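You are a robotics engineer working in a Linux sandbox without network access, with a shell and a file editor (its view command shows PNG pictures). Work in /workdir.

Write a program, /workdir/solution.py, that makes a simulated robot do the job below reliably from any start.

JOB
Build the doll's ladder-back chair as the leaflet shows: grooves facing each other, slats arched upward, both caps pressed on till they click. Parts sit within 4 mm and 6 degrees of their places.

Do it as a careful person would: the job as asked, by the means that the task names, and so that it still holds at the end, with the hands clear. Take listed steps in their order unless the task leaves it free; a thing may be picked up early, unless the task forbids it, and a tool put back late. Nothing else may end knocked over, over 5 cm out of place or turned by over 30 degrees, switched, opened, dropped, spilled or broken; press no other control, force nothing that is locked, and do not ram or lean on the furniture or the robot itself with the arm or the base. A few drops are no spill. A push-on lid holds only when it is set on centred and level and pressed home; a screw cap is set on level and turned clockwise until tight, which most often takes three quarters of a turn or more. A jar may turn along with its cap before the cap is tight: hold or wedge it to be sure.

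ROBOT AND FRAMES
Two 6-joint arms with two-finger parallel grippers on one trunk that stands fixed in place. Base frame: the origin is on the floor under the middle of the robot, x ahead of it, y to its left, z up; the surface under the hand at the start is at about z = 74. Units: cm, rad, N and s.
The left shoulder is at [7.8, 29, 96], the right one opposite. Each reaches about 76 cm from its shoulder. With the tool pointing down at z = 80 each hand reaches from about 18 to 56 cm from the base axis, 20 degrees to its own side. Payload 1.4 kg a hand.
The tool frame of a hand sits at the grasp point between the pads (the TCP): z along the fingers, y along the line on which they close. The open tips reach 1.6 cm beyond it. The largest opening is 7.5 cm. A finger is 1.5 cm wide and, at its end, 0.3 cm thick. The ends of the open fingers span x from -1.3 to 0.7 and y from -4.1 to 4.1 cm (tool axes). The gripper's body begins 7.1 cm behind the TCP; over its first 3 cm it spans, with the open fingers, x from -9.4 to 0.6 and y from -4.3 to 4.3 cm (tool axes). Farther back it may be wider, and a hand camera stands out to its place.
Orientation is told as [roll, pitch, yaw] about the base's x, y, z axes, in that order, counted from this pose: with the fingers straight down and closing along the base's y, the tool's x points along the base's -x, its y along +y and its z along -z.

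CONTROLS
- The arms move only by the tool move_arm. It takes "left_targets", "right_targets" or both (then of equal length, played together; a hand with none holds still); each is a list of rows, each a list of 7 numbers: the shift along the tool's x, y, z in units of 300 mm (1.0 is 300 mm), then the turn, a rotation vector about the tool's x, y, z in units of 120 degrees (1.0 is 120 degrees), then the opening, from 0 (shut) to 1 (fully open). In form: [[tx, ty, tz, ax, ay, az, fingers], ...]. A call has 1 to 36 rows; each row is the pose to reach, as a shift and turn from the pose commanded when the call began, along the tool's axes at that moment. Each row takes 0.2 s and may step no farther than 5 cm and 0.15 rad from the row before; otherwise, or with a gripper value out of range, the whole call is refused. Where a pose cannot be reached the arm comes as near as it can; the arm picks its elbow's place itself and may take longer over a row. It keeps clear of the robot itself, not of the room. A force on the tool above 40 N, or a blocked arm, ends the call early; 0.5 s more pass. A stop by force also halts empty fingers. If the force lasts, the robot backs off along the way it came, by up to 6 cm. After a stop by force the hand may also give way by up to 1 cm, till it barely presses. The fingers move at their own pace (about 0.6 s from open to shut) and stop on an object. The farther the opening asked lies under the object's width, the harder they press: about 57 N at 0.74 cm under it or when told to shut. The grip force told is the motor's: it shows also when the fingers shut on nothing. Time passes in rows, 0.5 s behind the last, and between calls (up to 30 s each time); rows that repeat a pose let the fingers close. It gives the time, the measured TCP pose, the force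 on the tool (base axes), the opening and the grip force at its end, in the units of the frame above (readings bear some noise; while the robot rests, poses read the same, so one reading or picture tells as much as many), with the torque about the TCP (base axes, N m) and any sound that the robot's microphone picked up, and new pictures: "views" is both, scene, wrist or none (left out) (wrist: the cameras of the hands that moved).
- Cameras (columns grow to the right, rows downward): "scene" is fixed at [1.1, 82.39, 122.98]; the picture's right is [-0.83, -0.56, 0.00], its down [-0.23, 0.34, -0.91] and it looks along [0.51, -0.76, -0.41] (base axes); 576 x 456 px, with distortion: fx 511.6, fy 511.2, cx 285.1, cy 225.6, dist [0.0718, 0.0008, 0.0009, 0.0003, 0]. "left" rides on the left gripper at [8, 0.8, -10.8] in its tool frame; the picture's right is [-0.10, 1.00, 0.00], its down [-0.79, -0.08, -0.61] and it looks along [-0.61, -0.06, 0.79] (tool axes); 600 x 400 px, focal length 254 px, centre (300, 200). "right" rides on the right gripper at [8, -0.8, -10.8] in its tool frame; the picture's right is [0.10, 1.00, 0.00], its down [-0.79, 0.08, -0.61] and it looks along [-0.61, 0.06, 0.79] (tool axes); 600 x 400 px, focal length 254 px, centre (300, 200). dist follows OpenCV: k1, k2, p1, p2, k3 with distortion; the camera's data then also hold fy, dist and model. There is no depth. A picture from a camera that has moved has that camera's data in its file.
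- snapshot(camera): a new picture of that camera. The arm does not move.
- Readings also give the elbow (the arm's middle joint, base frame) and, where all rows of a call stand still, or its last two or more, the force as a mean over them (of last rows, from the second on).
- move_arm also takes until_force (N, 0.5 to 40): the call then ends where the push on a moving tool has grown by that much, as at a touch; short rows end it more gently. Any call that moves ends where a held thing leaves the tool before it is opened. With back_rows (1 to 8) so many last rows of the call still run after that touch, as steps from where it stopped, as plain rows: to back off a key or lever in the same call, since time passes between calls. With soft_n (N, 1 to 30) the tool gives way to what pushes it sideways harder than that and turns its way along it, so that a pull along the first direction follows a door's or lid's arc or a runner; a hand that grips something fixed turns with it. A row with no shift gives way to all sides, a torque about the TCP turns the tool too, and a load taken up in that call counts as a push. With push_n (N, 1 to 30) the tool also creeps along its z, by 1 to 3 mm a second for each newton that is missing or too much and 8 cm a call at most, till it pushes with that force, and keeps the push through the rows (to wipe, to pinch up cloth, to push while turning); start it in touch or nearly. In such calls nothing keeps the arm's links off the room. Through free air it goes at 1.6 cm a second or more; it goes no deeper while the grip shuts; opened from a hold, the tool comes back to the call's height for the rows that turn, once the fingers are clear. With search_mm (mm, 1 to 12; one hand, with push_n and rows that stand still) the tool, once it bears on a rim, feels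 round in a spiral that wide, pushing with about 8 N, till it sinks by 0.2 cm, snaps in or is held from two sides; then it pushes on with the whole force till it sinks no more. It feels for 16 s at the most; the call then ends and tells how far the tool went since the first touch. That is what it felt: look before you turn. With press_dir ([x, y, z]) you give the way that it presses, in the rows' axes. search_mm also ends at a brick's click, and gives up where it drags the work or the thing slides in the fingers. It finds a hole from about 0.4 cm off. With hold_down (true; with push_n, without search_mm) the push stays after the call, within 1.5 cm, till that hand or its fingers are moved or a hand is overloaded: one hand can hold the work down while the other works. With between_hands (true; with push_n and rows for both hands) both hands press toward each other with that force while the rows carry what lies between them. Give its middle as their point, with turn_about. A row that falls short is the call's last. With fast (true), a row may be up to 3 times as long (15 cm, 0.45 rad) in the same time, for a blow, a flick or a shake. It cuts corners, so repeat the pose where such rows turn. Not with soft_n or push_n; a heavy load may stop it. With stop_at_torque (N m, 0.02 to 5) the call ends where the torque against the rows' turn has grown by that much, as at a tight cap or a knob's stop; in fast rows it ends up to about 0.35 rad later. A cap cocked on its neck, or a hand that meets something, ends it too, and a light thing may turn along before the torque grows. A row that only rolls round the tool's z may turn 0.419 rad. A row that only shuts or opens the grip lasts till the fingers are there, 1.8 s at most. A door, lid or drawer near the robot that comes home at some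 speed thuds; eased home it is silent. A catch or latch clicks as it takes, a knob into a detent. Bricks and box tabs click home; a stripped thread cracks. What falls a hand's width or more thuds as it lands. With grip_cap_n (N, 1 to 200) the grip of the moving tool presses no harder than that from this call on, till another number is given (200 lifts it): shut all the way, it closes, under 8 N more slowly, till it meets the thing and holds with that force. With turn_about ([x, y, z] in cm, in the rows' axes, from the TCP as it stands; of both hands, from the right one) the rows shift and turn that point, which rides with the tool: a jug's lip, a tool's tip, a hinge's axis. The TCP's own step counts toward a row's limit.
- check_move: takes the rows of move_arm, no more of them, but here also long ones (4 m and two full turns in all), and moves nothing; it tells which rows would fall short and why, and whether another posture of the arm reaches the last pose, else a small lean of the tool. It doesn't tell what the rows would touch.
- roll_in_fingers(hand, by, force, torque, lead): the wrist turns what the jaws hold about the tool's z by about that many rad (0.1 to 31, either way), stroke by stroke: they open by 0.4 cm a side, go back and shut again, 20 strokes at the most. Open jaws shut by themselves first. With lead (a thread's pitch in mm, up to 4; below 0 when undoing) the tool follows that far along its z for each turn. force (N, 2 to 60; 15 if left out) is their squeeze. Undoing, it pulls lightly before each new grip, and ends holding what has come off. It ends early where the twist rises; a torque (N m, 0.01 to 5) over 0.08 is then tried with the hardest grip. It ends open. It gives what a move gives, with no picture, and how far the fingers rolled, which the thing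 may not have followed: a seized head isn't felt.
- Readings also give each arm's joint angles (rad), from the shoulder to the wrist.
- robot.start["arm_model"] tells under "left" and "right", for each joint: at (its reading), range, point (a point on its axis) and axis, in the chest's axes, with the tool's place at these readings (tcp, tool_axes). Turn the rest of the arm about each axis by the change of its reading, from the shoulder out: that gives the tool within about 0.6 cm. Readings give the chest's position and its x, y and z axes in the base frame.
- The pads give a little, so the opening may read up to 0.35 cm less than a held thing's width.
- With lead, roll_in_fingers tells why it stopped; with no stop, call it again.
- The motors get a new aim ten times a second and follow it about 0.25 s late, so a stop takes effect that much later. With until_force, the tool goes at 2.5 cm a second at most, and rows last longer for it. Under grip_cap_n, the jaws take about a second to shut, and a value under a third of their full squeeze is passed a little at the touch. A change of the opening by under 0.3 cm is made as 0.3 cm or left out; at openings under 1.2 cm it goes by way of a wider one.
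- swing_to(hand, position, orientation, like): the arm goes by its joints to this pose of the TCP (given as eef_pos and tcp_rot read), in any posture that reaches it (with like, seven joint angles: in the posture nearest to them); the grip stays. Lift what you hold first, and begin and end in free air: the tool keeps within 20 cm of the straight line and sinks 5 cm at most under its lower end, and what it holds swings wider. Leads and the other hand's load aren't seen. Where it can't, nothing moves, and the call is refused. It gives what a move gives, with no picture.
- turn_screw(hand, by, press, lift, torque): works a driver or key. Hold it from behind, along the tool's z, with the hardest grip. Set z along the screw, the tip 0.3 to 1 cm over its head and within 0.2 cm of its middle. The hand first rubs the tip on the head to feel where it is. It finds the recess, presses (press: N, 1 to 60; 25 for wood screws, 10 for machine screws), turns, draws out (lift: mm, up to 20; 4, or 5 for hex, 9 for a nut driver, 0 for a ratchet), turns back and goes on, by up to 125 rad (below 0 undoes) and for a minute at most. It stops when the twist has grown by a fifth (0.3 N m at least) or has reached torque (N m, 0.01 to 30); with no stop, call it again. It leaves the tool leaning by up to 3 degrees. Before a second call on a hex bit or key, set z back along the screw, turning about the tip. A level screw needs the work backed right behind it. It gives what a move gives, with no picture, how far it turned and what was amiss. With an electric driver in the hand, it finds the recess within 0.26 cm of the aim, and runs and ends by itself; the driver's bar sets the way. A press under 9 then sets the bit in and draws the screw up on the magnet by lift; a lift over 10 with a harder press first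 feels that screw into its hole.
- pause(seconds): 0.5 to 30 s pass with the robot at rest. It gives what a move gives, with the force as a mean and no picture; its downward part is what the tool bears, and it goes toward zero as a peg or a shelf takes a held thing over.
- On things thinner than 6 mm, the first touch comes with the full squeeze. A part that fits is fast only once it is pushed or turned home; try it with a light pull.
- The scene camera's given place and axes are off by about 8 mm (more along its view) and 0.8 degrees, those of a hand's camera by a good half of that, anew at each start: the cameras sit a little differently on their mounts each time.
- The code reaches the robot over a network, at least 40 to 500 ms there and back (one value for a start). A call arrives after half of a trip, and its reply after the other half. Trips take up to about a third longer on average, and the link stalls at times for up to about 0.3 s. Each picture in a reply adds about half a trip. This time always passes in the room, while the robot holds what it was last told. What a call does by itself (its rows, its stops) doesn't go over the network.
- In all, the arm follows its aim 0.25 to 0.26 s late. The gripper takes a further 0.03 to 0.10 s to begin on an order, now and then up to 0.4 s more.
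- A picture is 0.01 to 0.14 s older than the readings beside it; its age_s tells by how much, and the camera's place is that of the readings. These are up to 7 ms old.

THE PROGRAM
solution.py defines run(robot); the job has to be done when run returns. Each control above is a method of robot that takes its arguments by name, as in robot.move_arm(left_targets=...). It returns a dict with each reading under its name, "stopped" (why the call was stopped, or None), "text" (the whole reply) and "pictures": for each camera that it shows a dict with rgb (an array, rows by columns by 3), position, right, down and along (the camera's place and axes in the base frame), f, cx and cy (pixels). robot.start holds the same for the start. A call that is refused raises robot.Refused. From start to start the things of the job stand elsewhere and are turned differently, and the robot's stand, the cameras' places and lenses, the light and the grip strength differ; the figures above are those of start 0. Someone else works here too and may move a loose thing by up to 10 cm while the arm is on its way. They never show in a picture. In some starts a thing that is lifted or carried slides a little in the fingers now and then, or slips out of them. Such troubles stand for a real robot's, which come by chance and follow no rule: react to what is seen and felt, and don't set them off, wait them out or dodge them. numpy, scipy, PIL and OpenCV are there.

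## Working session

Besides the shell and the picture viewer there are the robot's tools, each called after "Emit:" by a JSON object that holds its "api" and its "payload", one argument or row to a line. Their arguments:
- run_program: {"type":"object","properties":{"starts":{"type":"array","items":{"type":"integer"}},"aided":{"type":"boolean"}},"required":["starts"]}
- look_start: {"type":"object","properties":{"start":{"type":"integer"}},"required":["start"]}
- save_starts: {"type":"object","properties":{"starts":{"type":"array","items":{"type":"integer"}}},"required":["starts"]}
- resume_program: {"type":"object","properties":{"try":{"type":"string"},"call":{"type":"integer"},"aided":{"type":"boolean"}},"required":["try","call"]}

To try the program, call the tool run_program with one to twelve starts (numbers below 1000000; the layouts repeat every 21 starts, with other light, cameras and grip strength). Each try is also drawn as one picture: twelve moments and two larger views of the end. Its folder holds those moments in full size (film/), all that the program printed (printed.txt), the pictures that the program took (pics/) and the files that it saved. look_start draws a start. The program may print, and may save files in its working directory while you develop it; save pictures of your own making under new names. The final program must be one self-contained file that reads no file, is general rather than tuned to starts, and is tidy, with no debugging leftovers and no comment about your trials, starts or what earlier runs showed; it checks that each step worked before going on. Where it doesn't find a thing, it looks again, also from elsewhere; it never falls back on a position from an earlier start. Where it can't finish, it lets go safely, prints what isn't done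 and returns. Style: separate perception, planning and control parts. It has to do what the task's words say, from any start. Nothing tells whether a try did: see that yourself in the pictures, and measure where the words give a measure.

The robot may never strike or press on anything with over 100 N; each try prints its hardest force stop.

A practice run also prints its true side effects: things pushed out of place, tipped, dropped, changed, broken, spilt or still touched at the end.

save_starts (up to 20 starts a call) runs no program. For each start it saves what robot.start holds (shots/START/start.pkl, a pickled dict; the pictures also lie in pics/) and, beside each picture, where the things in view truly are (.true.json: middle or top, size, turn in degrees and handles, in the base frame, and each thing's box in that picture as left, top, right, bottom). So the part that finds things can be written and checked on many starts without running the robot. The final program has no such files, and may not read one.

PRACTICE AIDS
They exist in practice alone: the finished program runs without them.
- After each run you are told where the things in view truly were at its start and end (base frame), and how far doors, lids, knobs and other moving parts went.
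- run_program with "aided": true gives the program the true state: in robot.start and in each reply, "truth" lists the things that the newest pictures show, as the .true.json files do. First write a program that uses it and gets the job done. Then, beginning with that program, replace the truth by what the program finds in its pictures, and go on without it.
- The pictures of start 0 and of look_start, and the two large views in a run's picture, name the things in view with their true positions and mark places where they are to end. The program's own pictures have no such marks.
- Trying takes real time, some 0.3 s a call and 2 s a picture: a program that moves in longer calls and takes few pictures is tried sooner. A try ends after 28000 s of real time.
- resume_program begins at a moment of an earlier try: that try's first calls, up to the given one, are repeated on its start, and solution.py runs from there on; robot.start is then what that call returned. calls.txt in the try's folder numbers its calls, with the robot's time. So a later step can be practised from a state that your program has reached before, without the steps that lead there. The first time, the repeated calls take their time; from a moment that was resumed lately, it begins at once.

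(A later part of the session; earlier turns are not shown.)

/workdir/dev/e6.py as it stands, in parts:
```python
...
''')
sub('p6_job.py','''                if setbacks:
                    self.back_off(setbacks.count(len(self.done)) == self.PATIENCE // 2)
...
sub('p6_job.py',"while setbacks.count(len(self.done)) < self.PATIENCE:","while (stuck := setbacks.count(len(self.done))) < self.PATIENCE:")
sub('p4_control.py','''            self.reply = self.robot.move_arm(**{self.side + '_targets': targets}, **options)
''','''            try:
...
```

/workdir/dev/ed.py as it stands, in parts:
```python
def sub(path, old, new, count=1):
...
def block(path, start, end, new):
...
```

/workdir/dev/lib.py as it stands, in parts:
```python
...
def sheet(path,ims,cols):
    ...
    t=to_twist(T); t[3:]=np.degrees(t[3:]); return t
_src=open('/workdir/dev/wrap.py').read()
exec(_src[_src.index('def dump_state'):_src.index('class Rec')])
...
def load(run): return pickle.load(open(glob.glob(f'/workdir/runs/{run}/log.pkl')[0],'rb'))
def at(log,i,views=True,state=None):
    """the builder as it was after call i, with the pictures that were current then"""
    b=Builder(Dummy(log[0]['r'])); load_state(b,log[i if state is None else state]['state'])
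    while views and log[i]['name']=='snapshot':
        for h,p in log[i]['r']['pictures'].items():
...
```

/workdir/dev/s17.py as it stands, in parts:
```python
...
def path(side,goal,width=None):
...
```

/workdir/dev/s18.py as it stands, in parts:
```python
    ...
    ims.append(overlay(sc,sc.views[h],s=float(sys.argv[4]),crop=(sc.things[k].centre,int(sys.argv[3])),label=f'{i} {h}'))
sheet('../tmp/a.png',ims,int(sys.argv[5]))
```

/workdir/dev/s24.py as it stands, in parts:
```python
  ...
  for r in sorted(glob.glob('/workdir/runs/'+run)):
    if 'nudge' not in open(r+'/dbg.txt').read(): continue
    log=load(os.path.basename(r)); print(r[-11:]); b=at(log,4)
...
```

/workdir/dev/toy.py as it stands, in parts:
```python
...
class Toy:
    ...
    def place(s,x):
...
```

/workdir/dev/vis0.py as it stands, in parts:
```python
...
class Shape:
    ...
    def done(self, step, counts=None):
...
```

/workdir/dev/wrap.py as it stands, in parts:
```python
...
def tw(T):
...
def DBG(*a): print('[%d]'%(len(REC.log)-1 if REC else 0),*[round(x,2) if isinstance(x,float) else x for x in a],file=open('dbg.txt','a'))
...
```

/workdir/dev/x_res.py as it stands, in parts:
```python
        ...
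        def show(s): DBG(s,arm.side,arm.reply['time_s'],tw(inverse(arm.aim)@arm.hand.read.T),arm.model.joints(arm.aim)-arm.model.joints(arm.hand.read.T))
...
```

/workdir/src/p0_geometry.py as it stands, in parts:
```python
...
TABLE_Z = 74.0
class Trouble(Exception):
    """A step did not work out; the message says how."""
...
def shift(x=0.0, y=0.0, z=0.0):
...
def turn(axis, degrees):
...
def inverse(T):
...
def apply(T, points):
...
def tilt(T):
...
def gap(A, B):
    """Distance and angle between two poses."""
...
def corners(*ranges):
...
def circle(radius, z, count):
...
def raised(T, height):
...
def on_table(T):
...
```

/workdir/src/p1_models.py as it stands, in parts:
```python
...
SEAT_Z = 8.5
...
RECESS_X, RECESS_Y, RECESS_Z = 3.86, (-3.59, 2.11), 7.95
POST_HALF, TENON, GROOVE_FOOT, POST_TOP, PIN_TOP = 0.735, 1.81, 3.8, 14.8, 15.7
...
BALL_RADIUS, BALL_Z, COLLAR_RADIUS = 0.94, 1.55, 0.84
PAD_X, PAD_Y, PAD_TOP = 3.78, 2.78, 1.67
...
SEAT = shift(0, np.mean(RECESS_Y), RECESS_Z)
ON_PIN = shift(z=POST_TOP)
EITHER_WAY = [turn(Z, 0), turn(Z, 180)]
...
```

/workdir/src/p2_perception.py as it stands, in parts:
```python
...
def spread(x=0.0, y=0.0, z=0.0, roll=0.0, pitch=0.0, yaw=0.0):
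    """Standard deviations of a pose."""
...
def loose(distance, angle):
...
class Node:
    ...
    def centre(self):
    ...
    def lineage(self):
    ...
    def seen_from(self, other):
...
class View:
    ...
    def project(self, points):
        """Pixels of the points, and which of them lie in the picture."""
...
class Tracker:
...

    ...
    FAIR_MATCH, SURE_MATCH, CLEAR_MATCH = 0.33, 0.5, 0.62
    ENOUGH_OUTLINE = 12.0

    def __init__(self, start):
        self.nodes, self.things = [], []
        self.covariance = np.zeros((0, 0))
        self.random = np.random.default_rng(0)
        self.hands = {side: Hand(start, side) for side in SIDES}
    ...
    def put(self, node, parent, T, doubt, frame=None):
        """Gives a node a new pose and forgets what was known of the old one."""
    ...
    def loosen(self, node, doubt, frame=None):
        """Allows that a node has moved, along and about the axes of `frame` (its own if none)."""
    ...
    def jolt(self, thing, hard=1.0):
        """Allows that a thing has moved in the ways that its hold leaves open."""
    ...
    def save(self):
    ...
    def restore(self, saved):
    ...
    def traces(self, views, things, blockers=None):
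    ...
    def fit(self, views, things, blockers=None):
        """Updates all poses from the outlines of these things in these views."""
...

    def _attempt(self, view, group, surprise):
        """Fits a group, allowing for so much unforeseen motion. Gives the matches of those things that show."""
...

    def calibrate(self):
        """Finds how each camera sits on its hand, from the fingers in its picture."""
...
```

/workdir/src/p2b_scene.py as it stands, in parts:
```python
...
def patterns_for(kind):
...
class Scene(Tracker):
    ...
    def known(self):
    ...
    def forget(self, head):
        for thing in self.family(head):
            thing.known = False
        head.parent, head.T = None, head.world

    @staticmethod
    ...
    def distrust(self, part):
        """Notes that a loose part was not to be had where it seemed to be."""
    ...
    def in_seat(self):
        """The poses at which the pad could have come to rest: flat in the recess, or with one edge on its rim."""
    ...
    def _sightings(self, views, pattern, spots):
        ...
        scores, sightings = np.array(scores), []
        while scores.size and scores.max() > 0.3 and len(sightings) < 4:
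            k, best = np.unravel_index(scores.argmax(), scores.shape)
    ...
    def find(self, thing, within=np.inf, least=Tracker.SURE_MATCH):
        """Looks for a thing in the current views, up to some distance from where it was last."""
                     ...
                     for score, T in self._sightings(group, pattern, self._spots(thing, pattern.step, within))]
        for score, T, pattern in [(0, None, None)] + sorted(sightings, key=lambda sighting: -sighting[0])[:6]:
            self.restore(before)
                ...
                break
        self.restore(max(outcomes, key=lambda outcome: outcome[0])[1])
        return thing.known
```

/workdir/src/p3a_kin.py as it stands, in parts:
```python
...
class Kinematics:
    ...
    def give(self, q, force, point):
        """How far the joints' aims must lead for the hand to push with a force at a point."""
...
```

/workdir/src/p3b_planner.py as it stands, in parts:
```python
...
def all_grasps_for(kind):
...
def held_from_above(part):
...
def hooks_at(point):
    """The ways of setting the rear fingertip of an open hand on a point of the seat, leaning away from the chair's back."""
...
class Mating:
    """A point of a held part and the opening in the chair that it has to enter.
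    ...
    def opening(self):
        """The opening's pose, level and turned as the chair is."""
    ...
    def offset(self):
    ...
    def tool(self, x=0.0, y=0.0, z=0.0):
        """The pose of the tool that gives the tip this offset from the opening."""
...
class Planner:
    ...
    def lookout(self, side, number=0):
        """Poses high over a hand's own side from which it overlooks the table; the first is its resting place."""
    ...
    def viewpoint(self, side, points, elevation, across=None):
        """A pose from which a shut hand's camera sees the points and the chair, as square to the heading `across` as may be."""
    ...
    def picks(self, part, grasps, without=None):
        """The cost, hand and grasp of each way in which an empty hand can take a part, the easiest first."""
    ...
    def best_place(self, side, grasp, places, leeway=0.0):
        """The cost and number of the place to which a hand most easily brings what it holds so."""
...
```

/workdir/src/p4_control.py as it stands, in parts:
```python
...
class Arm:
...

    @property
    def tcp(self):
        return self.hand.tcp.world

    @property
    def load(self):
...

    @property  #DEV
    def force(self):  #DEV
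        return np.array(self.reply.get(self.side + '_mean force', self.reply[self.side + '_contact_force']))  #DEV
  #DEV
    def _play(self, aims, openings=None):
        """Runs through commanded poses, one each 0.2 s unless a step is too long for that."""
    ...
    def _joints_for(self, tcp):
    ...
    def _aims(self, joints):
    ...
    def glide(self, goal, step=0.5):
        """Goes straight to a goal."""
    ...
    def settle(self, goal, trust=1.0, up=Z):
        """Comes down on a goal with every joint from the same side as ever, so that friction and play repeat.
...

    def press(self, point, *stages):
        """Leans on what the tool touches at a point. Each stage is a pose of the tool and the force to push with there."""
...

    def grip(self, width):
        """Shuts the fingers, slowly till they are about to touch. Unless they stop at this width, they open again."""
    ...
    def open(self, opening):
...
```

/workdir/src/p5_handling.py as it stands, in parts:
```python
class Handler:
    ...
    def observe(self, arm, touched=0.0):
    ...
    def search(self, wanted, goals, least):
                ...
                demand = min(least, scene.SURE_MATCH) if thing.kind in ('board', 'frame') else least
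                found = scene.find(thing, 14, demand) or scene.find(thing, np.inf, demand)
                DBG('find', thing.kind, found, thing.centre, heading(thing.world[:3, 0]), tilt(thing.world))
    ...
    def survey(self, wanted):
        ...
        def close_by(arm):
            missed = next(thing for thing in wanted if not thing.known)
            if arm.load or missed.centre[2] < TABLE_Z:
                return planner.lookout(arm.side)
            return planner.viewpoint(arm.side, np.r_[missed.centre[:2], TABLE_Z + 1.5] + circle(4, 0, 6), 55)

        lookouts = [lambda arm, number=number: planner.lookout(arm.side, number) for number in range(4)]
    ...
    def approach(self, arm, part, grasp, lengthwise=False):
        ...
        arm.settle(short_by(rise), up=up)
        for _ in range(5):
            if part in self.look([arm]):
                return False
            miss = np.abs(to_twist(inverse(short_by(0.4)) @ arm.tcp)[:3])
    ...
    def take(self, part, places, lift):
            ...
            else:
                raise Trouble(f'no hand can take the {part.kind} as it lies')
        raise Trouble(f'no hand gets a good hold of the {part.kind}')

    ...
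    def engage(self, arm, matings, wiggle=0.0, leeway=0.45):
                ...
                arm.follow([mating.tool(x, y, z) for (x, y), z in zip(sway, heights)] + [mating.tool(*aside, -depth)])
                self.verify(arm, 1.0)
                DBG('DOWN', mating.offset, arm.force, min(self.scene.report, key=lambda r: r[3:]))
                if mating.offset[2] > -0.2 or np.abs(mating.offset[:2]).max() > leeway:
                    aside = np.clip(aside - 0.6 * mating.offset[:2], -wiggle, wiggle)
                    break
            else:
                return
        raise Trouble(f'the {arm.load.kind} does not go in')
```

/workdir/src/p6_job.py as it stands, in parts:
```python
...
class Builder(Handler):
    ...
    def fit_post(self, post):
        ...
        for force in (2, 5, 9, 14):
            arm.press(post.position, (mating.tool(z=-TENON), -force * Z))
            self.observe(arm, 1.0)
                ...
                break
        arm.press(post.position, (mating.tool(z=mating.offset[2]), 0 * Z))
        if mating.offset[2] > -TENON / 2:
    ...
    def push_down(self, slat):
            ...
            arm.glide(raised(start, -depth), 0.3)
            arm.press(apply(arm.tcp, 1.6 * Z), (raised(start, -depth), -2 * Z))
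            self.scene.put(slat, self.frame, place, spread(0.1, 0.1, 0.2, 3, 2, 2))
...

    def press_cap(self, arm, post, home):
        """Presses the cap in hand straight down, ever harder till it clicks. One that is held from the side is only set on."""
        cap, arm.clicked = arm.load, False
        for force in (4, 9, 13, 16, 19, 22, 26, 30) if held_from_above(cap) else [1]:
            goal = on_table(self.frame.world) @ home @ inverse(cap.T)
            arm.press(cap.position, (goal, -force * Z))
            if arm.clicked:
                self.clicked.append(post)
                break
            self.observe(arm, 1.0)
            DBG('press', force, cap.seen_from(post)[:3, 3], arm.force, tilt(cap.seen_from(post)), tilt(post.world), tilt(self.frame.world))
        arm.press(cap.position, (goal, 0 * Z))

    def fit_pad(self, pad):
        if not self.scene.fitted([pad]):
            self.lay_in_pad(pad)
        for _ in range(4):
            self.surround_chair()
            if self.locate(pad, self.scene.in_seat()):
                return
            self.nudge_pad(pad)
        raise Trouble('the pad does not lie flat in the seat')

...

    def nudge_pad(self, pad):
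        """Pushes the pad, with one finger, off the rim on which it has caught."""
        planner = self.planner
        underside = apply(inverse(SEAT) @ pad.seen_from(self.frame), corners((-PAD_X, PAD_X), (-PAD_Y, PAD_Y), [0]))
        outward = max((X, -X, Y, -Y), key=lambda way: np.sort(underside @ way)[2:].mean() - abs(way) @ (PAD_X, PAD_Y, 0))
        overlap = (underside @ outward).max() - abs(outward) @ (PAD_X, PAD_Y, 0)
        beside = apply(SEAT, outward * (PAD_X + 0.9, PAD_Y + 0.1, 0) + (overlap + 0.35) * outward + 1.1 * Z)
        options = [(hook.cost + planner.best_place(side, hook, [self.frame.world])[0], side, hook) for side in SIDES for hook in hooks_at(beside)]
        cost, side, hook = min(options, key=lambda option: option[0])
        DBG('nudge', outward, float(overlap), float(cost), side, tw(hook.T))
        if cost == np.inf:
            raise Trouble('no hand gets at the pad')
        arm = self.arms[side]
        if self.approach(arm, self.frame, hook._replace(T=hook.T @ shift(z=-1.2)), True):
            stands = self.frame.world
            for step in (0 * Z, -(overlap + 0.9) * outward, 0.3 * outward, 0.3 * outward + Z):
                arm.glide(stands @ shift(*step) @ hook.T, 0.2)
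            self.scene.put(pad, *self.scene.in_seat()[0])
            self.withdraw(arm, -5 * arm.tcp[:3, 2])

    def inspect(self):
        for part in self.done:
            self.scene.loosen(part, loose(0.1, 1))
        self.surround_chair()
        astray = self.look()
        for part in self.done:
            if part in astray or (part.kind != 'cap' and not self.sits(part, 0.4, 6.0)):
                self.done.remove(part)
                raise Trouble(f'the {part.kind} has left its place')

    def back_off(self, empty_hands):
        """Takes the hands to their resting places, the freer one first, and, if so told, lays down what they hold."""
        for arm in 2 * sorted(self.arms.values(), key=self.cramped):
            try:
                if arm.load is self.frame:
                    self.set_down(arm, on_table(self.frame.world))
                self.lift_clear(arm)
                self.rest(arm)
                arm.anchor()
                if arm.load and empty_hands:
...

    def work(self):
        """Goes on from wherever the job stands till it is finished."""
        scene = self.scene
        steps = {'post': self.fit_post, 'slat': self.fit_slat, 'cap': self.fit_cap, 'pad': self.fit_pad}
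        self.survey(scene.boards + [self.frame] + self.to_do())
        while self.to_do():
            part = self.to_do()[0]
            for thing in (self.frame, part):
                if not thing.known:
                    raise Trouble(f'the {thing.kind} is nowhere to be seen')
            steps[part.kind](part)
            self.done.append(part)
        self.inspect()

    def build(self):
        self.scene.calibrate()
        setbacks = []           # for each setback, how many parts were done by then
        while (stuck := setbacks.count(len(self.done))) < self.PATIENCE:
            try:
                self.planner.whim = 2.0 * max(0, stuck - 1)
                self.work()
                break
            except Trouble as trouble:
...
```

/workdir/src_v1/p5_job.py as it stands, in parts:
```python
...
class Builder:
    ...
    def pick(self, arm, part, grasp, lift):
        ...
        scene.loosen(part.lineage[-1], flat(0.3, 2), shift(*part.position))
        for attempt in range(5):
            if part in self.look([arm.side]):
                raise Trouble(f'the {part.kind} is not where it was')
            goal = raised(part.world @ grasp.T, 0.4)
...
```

```bash
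cd /workdir/dev; cat > /tmp/e1.py <<'E'
import sys; sys.path.insert(0,'/workdir/dev')
from ed import *
# 1 surprise
block('p2_perception.py','    def _attempt(self','    def calibrate','''    def _attempt(self, view, group, surprise, earlier):
        """Fits a group, allowing for so much unforeseen motion. Gives the matches of those things that show."""
        if all(view is not other for other, _ in earlier):
            self.loosen(view.camera.parent, surprise / 3 * self.DRIFT)
        for thing in {node for member in group for node in member.lineage if node.shape}:
            self.jolt(thing, surprise)
        self.fit([view], group)
        matches = {thing: self.match([view], thing) for thing in group}
        return {thing: match for thing, match in matches.items() if match is not None}

    def _confirm(self, view, group, earlier):
        """Fits those things of a group that a view bears out, and gives the matches of all that show.

        Unforeseen motion is believed only if it also agrees with the views and groups that were fitted earlier.
        """
        def evidence():
            return sum(self.evidence([where], what) for where, what in earlier + [(view, group)])

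        before = self.save()
        matches, best = self._attempt(view, group, 0, earlier), self.save()
        for surprise in (3, 6):
            worst = min(matches.values(), default=1.0)
            if worst < self.SURE_MATCH:
                needed = evidence() + self.TELLING_EVIDENCE
                self.restore(before)
                wider = self._attempt(view, group, surprise, earlier)
                if min(wider.values(), default=0.0) > max(self.SURE_MATCH, worst + 0.1) and evidence() > needed:
                    DBG('surprise', surprise, [(t.kind[:2], int(100 * matches.get(t, 0)), int(100 * m)) for t, m in wider.items()])
                    matches, best = wider, self.save()
                self.restore(best)
        self.report += [thing.kind[:2] + (view is self.views.get('left') and 'L' or 'R') + '%02d' % (100 * m) for thing, m in matches.items()]  #DEV
        rest = [thing for thing in group if matches.get(thing, 1.0) >= self.FAIR_MATCH]
        if len(rest) < len(group):
            self.restore(before)
            matches.update(self._confirm(view, rest, earlier) if rest else {})
        return matches

    def track(self, things):
        """Fits the things in the current views, the clearest first. Returns those that are not where they should be."""
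        groups, matches, earlier = {}, {}, []
        for trace in self.traces(self.views.values(), things):
            groups.setdefault((trace.view, trace.thing.lineage[-1]), {})[trace.thing] = trace.weights.sum()
        self.report = []  #DEV
        for (view, _), group in sorted(groups.items(), key=lambda item: -sum(item[1].values())):
            for thing, match in self._confirm(view, list(group), earlier).items():
                matches.setdefault(thing, []).append(match)
                earlier += [(view, [thing])] * int(match > self.SURE_MATCH)
        astray = {thing for thing, found in matches.items()
                  if max(found) < self.SURE_MATCH and min(found) + max(found) < self.FAIR_MATCH + self.SURE_MATCH}
        self.doubted |= astray
        return astray

''')
sub('p2_perception.py','    ENOUGH_OUTLINE = 12.0\n','    ENOUGH_OUTLINE, TELLING_EVIDENCE = 12.0, 6.0\n')
sub('p2_perception.py','''        self.nodes, self.things = [], []
''','''        self.nodes, self.things = [], []
        self.doubted = set()    # things that some picture did not bear out
''')
# 5 reconsider
sub('p2b_scene.py','''        self.restore(max(outcomes, key=lambda outcome: outcome[0])[1])
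        return thing.known
''','''        self.restore(max(outcomes, key=lambda outcome: outcome[0])[1])
        return thing.known

    def lies_otherwise(self, part):
        """Whether another way of resting at the same spot explains the views better."""
        if part.parent or part in (self.frame, self.pad):
            return False
        before, needed = self.save(), self.evidence(self.views.values(), [part]) + self.TELLING_EVIDENCE / 2
        better = self.find(part, 3) and self.evidence(self.views.values(), [part]) > needed
        self.restore(before)
        return better
''')
sub('p2b_scene.py','''            thing.known = False
        head.parent''','''            thing.known = False
            self.doubted.discard(thing)
        head.parent''')
sub('p2b_scene.py','len(sightings) < 4:','len(sightings) < 8:')
sub('p2b_scene.py','-sighting[0])[:6]:','-sighting[0])[:8]:')
sub('p5_handling.py','''        for _ in range(5):
            if part in self.look([arm]):
                return False''','''        for attempt in range(5):
            if part in self.look([arm]) or (attempt == 0 and scene.lies_otherwise(part)):
                return False''')
sub('p5_handling.py','scene.find(thing, 14, demand) or','scene.find(thing, 14, scene.CLEAR_MATCH) or')
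sub('p5_handling.py','''            if arm.load or missed.centre[2] < TABLE_Z:
                return planner.lookout(arm.side)
            return planner.viewpoint(arm.side, np.r_[missed.centre[:2], TABLE_Z + 1.5] + circle(4, 0, 6), 55)
''','''            if arm.load or not self.frame.known or missed.centre[2] < TABLE_Z:
                return planner.lookout(arm.side)
            goal = planner.viewpoint(arm.side, np.r_[missed.centre[:2], TABLE_Z + 1.5] + circle(4, 0, 6), 55)
            return raised(goal, max(0, TABLE_Z + 9 + missed.shape.radius - goal[2, 3]))
''')
sub('p5_handling.py','''            else:
                raise Trouble(f'no hand can take the {part.kind} as it lies')''','''            else:
                self.scene.distrust(part)
                raise Trouble(f'no hand can take the {part.kind} as it lies')''')
# post: push on where it has just entered
sub('p5_handling.py','''                self.verify(arm, 1.0)
                DBG('DOWN', mating.offset, arm.force, min(self.scene.report, key=lambda r: r[3:]))
''','''                self.verify(arm, 1.0)
                if wiggle and mating.offset[2] > -0.2 and np.abs(mating.offset[:2]).max() < 0.08:
                    DBG('shallow', mating.offset, arm.force)
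                    arm.press(mating.opening[:3, 3], mating.tool(z=-depth), 2)
                    self.verify(arm, 1.0)
                DBG('DOWN', mating.offset, arm.force, min(self.scene.report, key=lambda r: r[3:]))
''')
# 2 press
block('p4_control.py','    def press(self','    def grip','''    def press(self, point, goal, *forces):
        """Bears down on what the tool, at about the pose `goal`, touches at a point: with each of the forces in turn."""
        if (np.array(gap(self.tcp, goal)) > (2.5, 8)).any():
            raise Trouble(f'the {self.side} hand is not where it should be')
        joints, unloaded = [self.model.joints(self.aim)], self._joints_for(goal)
        for force in forces:
            end = unloaded + self.model.give(unloaded, -force * Z, point)
            joints += [*np.linspace(joints[-1], end, int(np.abs(end - joints[-1]).max() / 0.012) + 2)[1:], end, end]
        self._play(self._aims(joints[1:]))

''')
sub('p4_control.py','''    @property  #DEV
    def force(self):  #DEV
        return np.array(self.reply.get(self.side + '_mean force', self.reply[self.side + '_contact_force']))  #DEV
  #DEV
''','''    @property
    def force(self):
        return np.array(self.reply[self.side + '_contact_force'])

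''')
sub('p6_job.py',"arm.press(post.position, (mating.tool(z=-TENON), -force * Z))","arm.press(post.position, mating.tool(z=-TENON), force)")
sub('p6_job.py',"arm.press(post.position, (mating.tool(z=mating.offset[2]), 0 * Z))","arm.press(post.position, mating.tool(z=mating.offset[2]), 0)")
sub('p6_job.py',"arm.press(apply(arm.tcp, 1.6 * Z), (raised(start, -depth), -2 * Z))","arm.press(apply(arm.tcp, 1.6 * Z), raised(start, -depth), 2)")
block('p6_job.py','    def press_cap(self','    def fit_pad','''    def press_cap(self, arm, post, home):
        """Presses the cap in hand straight down, ever harder till it clicks. One that is held from the side is only set on.

        Sounds are heard only during a call, so the push comes in strokes. A cap that bears the hardest one is home.
        """
        cap, arm.clicked = arm.load, False
        home = on_table(self.frame.world) @ home
        goal = home @ inverse(cap.T)
        for forces in ([4], [9], [18, 9], [23, 9], [28]) if held_from_above(cap) else ([1],):
            goal = shift(*apply(home, BALL_Z * Z) - apply(goal @ cap.T, BALL_Z * Z)) @ goal
            arm.press(cap.position, goal, *forces)
            if arm.clicked:
                break
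            self.verify(arm, 1.0)
            DBG('press', forces, cap.seen_from(post)[:3, 3], arm.force, tilt(cap.seen_from(post)), tilt(post.world), tilt(self.frame.world))
            if tilt(self.frame.world) > 3 or gap(cap.world, post.world @ ON_PIN)[0] > 0.7:
                raise Trouble('the cap does not go down straight')
        if arm.clicked or arm.force[2] > 24:
            self.clicked.append(post)
        arm.press(cap.position, goal, 0)

''')
# 3 inspect
block('p6_job.py','    def inspect(self','    def back_off','''    def inspect(self):
        """Looks from two sides whether all that was put in is still in its place."""
        scene = self.scene
        for part in self.done:
            scene.loosen(part, loose(0.1, 1))
        self.surround_chair()
        if self.frame in self.look():
            raise Trouble('the frame is not where it was')
        DBG('inspect', [(part.kind[:2], int(100 * (scene.match(scene.views.values(), part) or 0))) for part in self.done])
        for part in self.done:
            if (scene.match(scene.views.values(), part) or 1.0) < scene.SURE_MATCH - 0.02:
                scene.forget(part)
        gone = [part for part in self.done if not part.known or (part.kind != 'cap' and not self.sits(part, 0.4, 6.0))]
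        scene.doubted -= set(self.done)
        self.done = [part for part in self.done if part not in gone]
        for part in gone:
            raise Trouble(f'the {part.kind} has left its place')

''')
block('p6_job.py','    def work(self','    def build','''    def work(self):
        """Goes on from wherever the job stands till it is finished."""
        scene = self.scene
        steps = {'post': self.fit_post, 'slat': self.fit_slat, 'cap': self.fit_cap, 'pad': self.fit_pad}
        self.survey(scene.boards + [self.frame] + self.to_do())
        scene.doubted |= set(self.done)
        while self.to_do():
            part = self.to_do()[0]
            if part in scene.doubted and part.parent is None:
                scene.forget(part)
                self.survey([self.frame, part])
            for thing in (self.frame, part):
                if not thing.known:
                    raise Trouble(f'the {thing.kind} is nowhere to be seen')
            if scene.doubted & set(self.done) and not part.held:
                self.inspect()
            steps[part.kind](part)
            self.done.append(part)
            scene.doubted.discard(part)
        self.inspect()

''')
# nudge
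block('p6_job.py','    def nudge_pad(self','    def inspect','''    def nudge_pad(self, pad):
        """Pushes the pad, with one finger, off the rim on which it has caught."""
        underside = apply(inverse(SEAT) @ pad.seen_from(self.frame), corners((-PAD_X, PAD_X), (-PAD_Y, PAD_Y), [0]))
        outward = max((X, -X, Y, -Y), key=lambda way: np.sort(underside @ way)[2:].mean() - abs(way) @ (PAD_X, PAD_Y, 0))
        overlap = (underside @ outward).max() - abs(outward) @ (PAD_X, PAD_Y, 0)
        # Behind the pad, the hand only just spans the pad and the seat's front.
        run_up = overlap / 2 + 0.2 if outward is Y else overlap + 0.45
        beside = apply(SEAT, outward * (PAD_X + 0.8, PAD_Y, 0) + run_up * outward + 1.1 * Z)
        options = [(hook.cost + self.planner.best_place(side, hook._replace(T=raised(hook.T, 1.8)), [self.frame.world], 0.3)[0], side, hook)
                   for side in SIDES for hook in hooks_at(beside)]
        cost, side, hook = min(options, key=lambda option: option[0])
        DBG('nudge', outward, float(overlap), float(cost), side, tw(hook.T))
        if cost == np.inf:
            raise Trouble('no hand gets at the pad')
        arm = self.arms[side]
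        if self.approach(arm, self.frame, hook._replace(T=raised(hook.T, 1.8) @ shift(z=0.4)), True):
            stands = self.frame.world
            for step in (0 * Z, -(run_up + 0.7) * outward, 0.5 * outward, 0.3 * outward + Z):
                arm.glide(stands @ shift(*step) @ hook.T, 0.2)
            self.scene.put(pad, *self.scene.in_seat()[0])
            self.withdraw(arm, -5 * arm.tcp[:3, 2])

''')
E
python /tmp/e1.py; cat > x_pad.py <<'E'
def main(robot):
    b=Builder(robot); sc=b.scene; sc.calibrate(); b.survey(sc.boards+[b.frame]+b.to_do()); pad=sc.pad; self=b
    front, lean = (0, RECESS_Y[0] + 0.3, SEAT_Z), turn(X, 15)
    arm, number = self.take(pad, [shift(*front) @ lean @ shift(y=PAD_Y) @ way for way in EITHER_WAY], 2.0)
    way = EITHER_WAY[number]
    mating = Mating(pad, apply(way, -PAD_Y * Y), lean @ way, self.frame, front)
    self.offer(arm, mating, 40)
    for trial in range(6):
        if trial%2==0:
            self.engage(arm, [mating], 0.2); depth=mating.offset[2]; DBG('A0',mating.offset,arm.force)
            for pull,ease in ((.8,.25),(1.1,.4),(1.4,.5),(1.7,.55)):
                arm.glide(mating.tool(y=-pull, z=depth+ease), 0.15); self.observe(arm,1.0)
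                DBG('A',pull,mating.offset,tilt(self.frame.world),arm.force)
                if mating.offset[1]<-0.15 or tilt(self.frame.world)>2: break
        else:
            for k in range(4):
                arm.settle(mating.tool(z=0.45),0.35); self.verify(arm,1.0)
                if k and np.abs(mating.offset[:2]).max()<0.12: break
            DBG('B0',mating.offset,arm.force)
            for pull,z in ((0,-.2),(.6,-.25),(.9,-.25),(1.2,-.25),(1.5,-.25)):
                arm.glide(mating.tool(y=-pull, z=z), 0.15); self.observe(arm,1.0)
                DBG('B',pull,mating.offset,tilt(self.frame.world),arm.force)
                if mating.offset[1]<-0.15 or tilt(self.frame.world)>2: break
        arm.glide(mating.tool(z=1.5),0.3); self.observe(arm,1.0)
E
./build.sh dev dev/x_pad.py 2>&1 || (cd ..; dev/build.sh dev dev/x_pad.py); cat build.sh; grep -n "def gap" -A5 ../src/p0_geometry.py
```

```text
2412 solution.py
#!/bin/bash
# build.sh            -> clean;  build.sh dev [experiment] -> with recorder
cd /workdir
if [ "$1" = dev ]; then cat src/p*.py dev/wrap.py $2 > solution.py; else cat src/p*.py | grep -v '#DEV' | grep -v '^ *DBG(' > solution.py; fi
python -m py_compile solution.py && wc -l solution.py
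91:def gap(A, B):
92-    """Distance and angle between two poses."""
93-    twist = to_twist(inverse(A) @ B)
94-    return np.linalg.norm(twist[:3]), np.degrees(np.linalg.norm(twist[3:]))
95-
96-
```

```bash
cd /workdir/dev; export OMP_NUM_THREADS=1 OPENBLAS_NUM_THREADS=1; cat > s25.py <<'E'
from lib import *
import re
log=load('018_start36'); b=at(log,313); sc=b.scene; t=time.time()
print(sc.find(sc.caps[1],14,.62) or sc.find(sc.caps[1],np.inf,.57),sc.caps[1].centre,time.time()-t)
log=load('018_start44')
for i,k in((394,0),(436,1)):
    b=at(log,i); sc=b.scene; t=time.time(); print(i,sc.lies_otherwise(sc.caps[k]),time.time()-t)
# replay all looks that had a surprise
for r in sorted(glob.glob('/workdir/runs/018_*')):
    calls=sorted({int(m) for m in re.findall(r'\[(\d+)\] surprise',open(r+'/dbg.txt').read())})[:7]
    if not calls: continue
    log=load(os.path.basename(r)); print(r[-11:])
    for i in calls:
        j=i
        while log[j]['name']=='snapshot': j-=1
        b=at(log,i,state=j); sc=b.scene
        a=sc.track(sc.known()); print('  ',i,log[j]['stack'][-4:-2],[t.kind for t in a],sorted(sc.report,key=lambda r:r[3:])[:3])
E
python s25.py 2>&1 | cut -c1-170
```

```text
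   try cap 0.86 0.37 [ 66.   -10.17  75.22] 0.0
   try cap 0.7 0.46 [ 64.91 -15.55  74.92] 86.0
   try cap 0.6 0.44 [ 65.15 -16.8   74.92] 86.0
   try cap 0.56 0.38 [ 59.81 -11.01  74.92] 86.0
   try cap 0.51 0.36 [57.16 -5.59 74.92] 86.0
   try cap 0.46 0.31 [67.99 -3.98 74.92] 86.0
   try cap 0 0.3 [38.62  5.74 94.74] 0.55
   try cap 0.86 0.42 [36.12  6.33 74.92] 86.0
   try cap 0.86 0.37 [ 66.03 -10.17  75.22] 0.0
   try cap 0.84 0.61 [49.18 48.38 75.72] 86.0
   try cap 0.78 0.64 [63.56 13.68 74.92] 86.0
True [63.56 13.68 74.92] 38.40777945518494
   try cap 0.9 0.8 [ 42.49 -28.43  76.02] 0.0
394 False 2.4439616203308105
   try cap 0.83 0.61 [43.91 42.62 75.22] 0.0
   try cap 0.36 0.61 [43.77 42.65 75.22] 0.0
   try cap 0.34 0.75 [43.57 42.54 76.02] 0.0
436 True 7.47794246673584
018_start33
surprise 6 [('pa', 28, 57)]
   18 ['set_down', 'glide'] ['cap', 'board'] ['boR22', 'caR35', 'paR57']
   149 ['reach', 'follow'] [] ['paL62', 'slL64', 'frL72']
surprise 3 [('fr', 79, 81), ('pa', 67, 69), ('po', 28, 78), ('po', 71, 85), ('sl', 84, 80), ('sl', 85, 83), ('sl', 51, 81), ('ca', 31, 77)]
   385 ['approach', 'settle'] [] ['boR67', 'paR69', 'caR77']
   422 ['travel', 'follow'] [] ['caL59', 'slL61', 'slL62']
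018_start34
surprise 6 [('fr', 12, 74)]
   9 ['approach', 'settle'] [] ['slL67', 'caL72', 'frL74']
surprise 6 [('fr', 40, 74)]
   11 ['approach', 'settle'] [] ['slL66', 'caL70', 'boL73']
surprise 3 [('fr', 19, 75)]
   13 ['approach', 'settle'] [] ['caL71', 'frL75', 'boL79']
surprise 3 [('fr', 33, 75)]
   15 ['approach', 'settle'] [] ['caL66', 'frL75', 'boL81']
   153 ['offer', 'settle'] [] ['paL64', 'poL68', 'paR71']
surprise 3 [('pa', 31, 70)]
surprise 3 [('ca', 24, 85)]
   213 ['offer', 'settle'] [] ['caL15', 'paL19', 'poL41']
surprise 3 [('ca', 46, 68)]
   243 ['reach', 'follow'] [] ['poL61', 'paL61', 'slL63']
018_start36
   19 ['reach', 'follow'] ['cap'] ['caL31', 'caR42', 'slL62']
surprise 6 [('ca', 21, 55)]
   27 ['approach', 'settle'] [] ['caR55', 'frR80', 'poR82']
   31 ['approach', 'settle'] [] ['caR45', 'frR80', 'boR81']
   175 ['reach', 'follow'] ['cap'] ['caL15', 'caR31', 'slL58']
   213 ['withdraw', 'glide'] ['cap'] ['caL13', 'slL40', 'poL65']
   235 ['offer', 'settle'] ['cap'] ['caL32', 'slL56', 'caL62']
surprise 3 [('ca', 27, 54)]
   261 ['withdraw', 'glide'] [] ['slL49', 'caL54', 'poL65']
018_start38
   343 ['engage', 'follow'] [] ['caR33', 'slR64', 'frR67']
   346 ['press_cap', 'press'] ['cap'] ['caR16', 'slR67', 'slR67']
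surprise 6 [('ca', 18, 51)]
   349 ['press_cap', 'press'] [] ['caL46', 'poR50', 'caR51']
   352 ['press_cap', 'press'] [] ['caR47', 'caL48', 'slR62']
surprise 3 [('fr', 47, 65)]
   356 ['press_cap', 'press'] ['cap'] ['caR20', 'poR22', 'slR24']
surprise 3 [('pa', 20, 73)]
   359 ['press_cap', 'press'] ['post', 'slat', 'cap', 'slat', 'frame', 'post', 'slat'] ['poR07', 'poR09', 'slR10']
surprise 6 [('po', 49, 61)]
surprise 3 [('bo', 32, 71)]
surprise 3 [('pa', 13, 61)]
   372 ['reach', 'follow'] ['slat', 'slat', 'cap', 'slat', 'frame'] ['caR09', 'paL20', 'slR21']
018_start39
   187 ['offer', 'settle'] [] ['paL49', 'slR71', 'paR71']
018_start40
   7 ['approach', 'settle'] ['frame'] ['frR29', 'slR68', 'boR75']
   325 ['withdraw', 'glide'] [] ['caR73', 'poR74', 'caL75']
   354 ['press_cap', 'press'] [] ['caR46', 'caL73', 'frR74']
   368 ['withdraw', 'glide'] [] ['caR67', 'poR71', 'caL72']
surprise 3 [('bo', 12, 72)]
surprise 3 [('ca', 13, 82)]
   455 ['reach', 'follow'] [] ['paL22', 'caL29', 'boR41']
surprise 3 [('bo', 11, 75)]
surprise 3 [('pa', 49, 77)]
surprise 3 [('ca', 13, 82)]
   533 ['reach', 'follow'] [] ['paL25', 'caL28', 'boR38']
   571 ['withdraw', 'glide'] [] ['caR53', 'caL72', 'caL74']
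018_start41
   164 ['offer', 'settle'] [] ['slR55', 'slR61', 'slR65']
018_start43
   463 ['withdraw', 'glide'] [] ['caR21', 'slL30', 'paL45']
   486 ['withdraw', 'glide'] [] ['slL38', 'slL40', 'caL55']
018_start44
   18 ['set_down', 'glide'] ['cap'] ['caR32', 'slR58', 'slR59']
surprise 3 [('ca', 14, 68)]
   242 ['reach', 'follow'] [] ['slL49', 'paL58', 'slL60']
   371 ['offer', 'settle'] [] ['slL45', 'paL57', 'poL64']
surprise 6 [('ca', 39, 54)]
   450 ['offer', 'settle'] [] ['caR33', 'caL54', 'caL60']
surprise 6 [('ca', 6, 53)]
   456 ['engage', 'settle'] [] ['caL24', 'caR53', 'slL55']
surprise 3 [('fr', 49, 77), ('po', 52, 68), ('po', 75, 80), ('sl', 42, 75), ('sl', 44, 74), ('sl', 42, 74)]
   459 ['engage', 'follow'] ['cap'] ['caR29', 'caL46', 'caL57']
surprise 3 [('fr', 48, 77), ('po', 27, 68), ('po', 66, 80), ('sl', 40, 76), ('sl', 44, 73), ('sl', 36, 72)]
   462 ['engage', 'settle'] ['cap'] ['caR30', 'caL43', 'slL60']
018_start45
surprise 3 [('ca', 26, 71)]
   28 ['set_down', 'glide'] ['pad', 'board'] ['paL12', 'boL31', 'frL52']
   407 ['approach', 'settle'] ['pad'] ['paR17', 'boR79']
surprise 3 [('pa', 28, 70)]
   415 ['reach', 'follow'] [] ['caL51', 'slL55', 'slL57']
   479 ['travel', 'follow'] [] ['slL42', 'slL49', 'caL57']
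```

```bash
cd /workdir/dev; export OMP_NUM_THREADS=1 OPENBLAS_NUM_THREADS=1; cat > /tmp/t.py <<'E'
import sys; sys.path.insert(0,'/workdir/dev')
from lib import *
log=load('018_start36'); b=at(log,313); sc=b.scene; pl=b.planner; print(pl.arms['left'].base)
for t in log[313]['r']['truth']: 
    if 'cap' in t['name'] or 'leaf' in t['name']: print(t['name'],t['centre'],t['tilt'])
for part,rest in ((sc.caps[1],np.eye(4)),(sc.caps[1],patterns_for('cap')[0].rests[1]),(sc.caps[1],patterns_for('cap')[0].rests[3]),(sc.pad,np.eye(4))):
    out=[]
    for x in range(54,76,2):
        sc.put(part,None,shift(x,22,TABLE_Z)@rest,spread()); out.append((x,len(pl.picks(part,all_grasps_for(part.kind)))))
    sc.forget(part); print(part.kind,out)
E
python /tmp/t.py;  python show.py 018_start36 2 1.6 312 313
```

```text
[ 5.99 29.99 95.99]
post cap [50.9, 49.5, 76.0] 0
post cap [41.1, -2.2, 96.7] 0
cap [(54, 52), (56, 43), (58, 30), (60, 22), (62, 16), (64, 11), (66, 9), (68, 5), (70, 3), (72, 1), (74, 0)]
cap [(54, 9), (56, 6), (58, 5), (60, 2), (62, 2), (64, 2), (66, 0), (68, 0), (70, 0), (72, 0), (74, 0)]
cap [(54, 25), (56, 21), (58, 8), (60, 7), (62, 7), (64, 6), (66, 2), (68, 0), (70, 0), (72, 0), (74, 0)]
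pad [(54, 3), (56, 3), (58, 2), (60, 2), (62, 1), (64, 1), (66, 1), (68, 0), (70, 0), (72, 0), (74, 0)]
```

View /workdir/tmp/a.png

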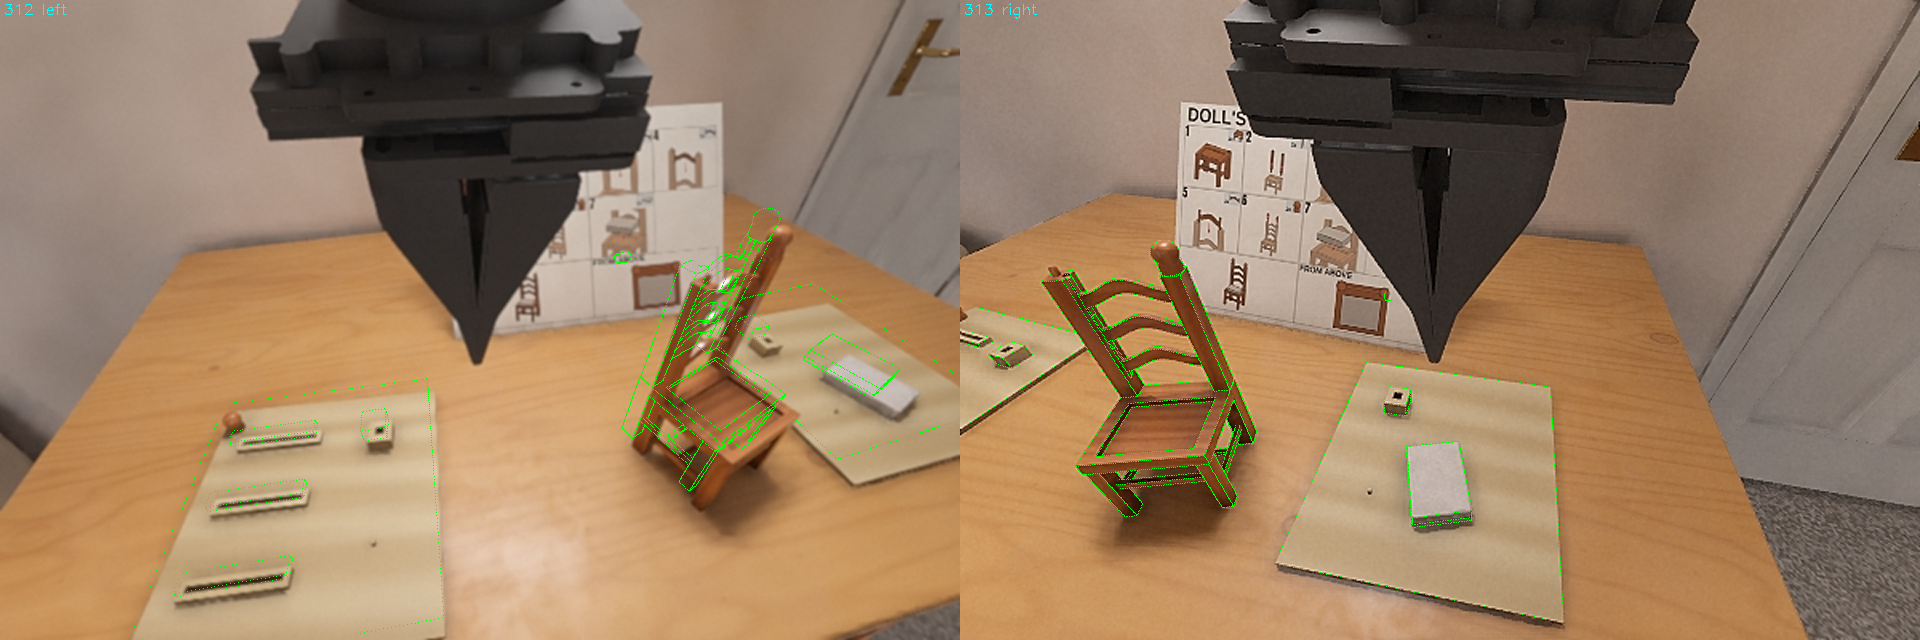

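```bash
cd /workdir/dev; export OMP_NUM_THREADS=1 OPENBLAS_NUM_THREADS=1; cat > s26.py <<'E'
from lib import *
ims=[]; first={}
for r in sorted(glob.glob('/workdir/runs/015_*')+glob.glob('/workdir/runs/018_*')):
    log=load(os.path.basename(r)); first[os.path.basename(r)]=log[:5]; b=at(log,4); sc=b.scene
    xs,ys=np.arange(75,35,-.25),np.arange(38,-38,-.25)
    P=np.stack(np.meshgrid(xs,ys,[TABLE_Z],indexing='ij'),-1)[:,:,0]
    im=np.zeros(P.shape,np.uint8)
    for h,v in sc.views.items():
        px,shown=v.project(P); t=cv2.remap(v.image,px.astype(np.float32),None,cv2.INTER_LINEAR)[...,::-1]
        m=(P[...,1]>0) if h=='left' else (P[...,1]<=0); im[m]=t[m]
    for x in (50,60): im[int((75-x)*4),::3]=(255,0,0)
    for y in (-20,20): im[::3,int((38-y)*4)]=(255,0,0)
    cv2.putText(im,r[-2:],(3,14),0,.5,(255,255,0),1); ims.append(im)
sheet('../tmp/a.png',ims,6); pickle.dump(first,open('../tmp/first.pkl','wb'))
E
python s26.py
```

```text
(no output)
```

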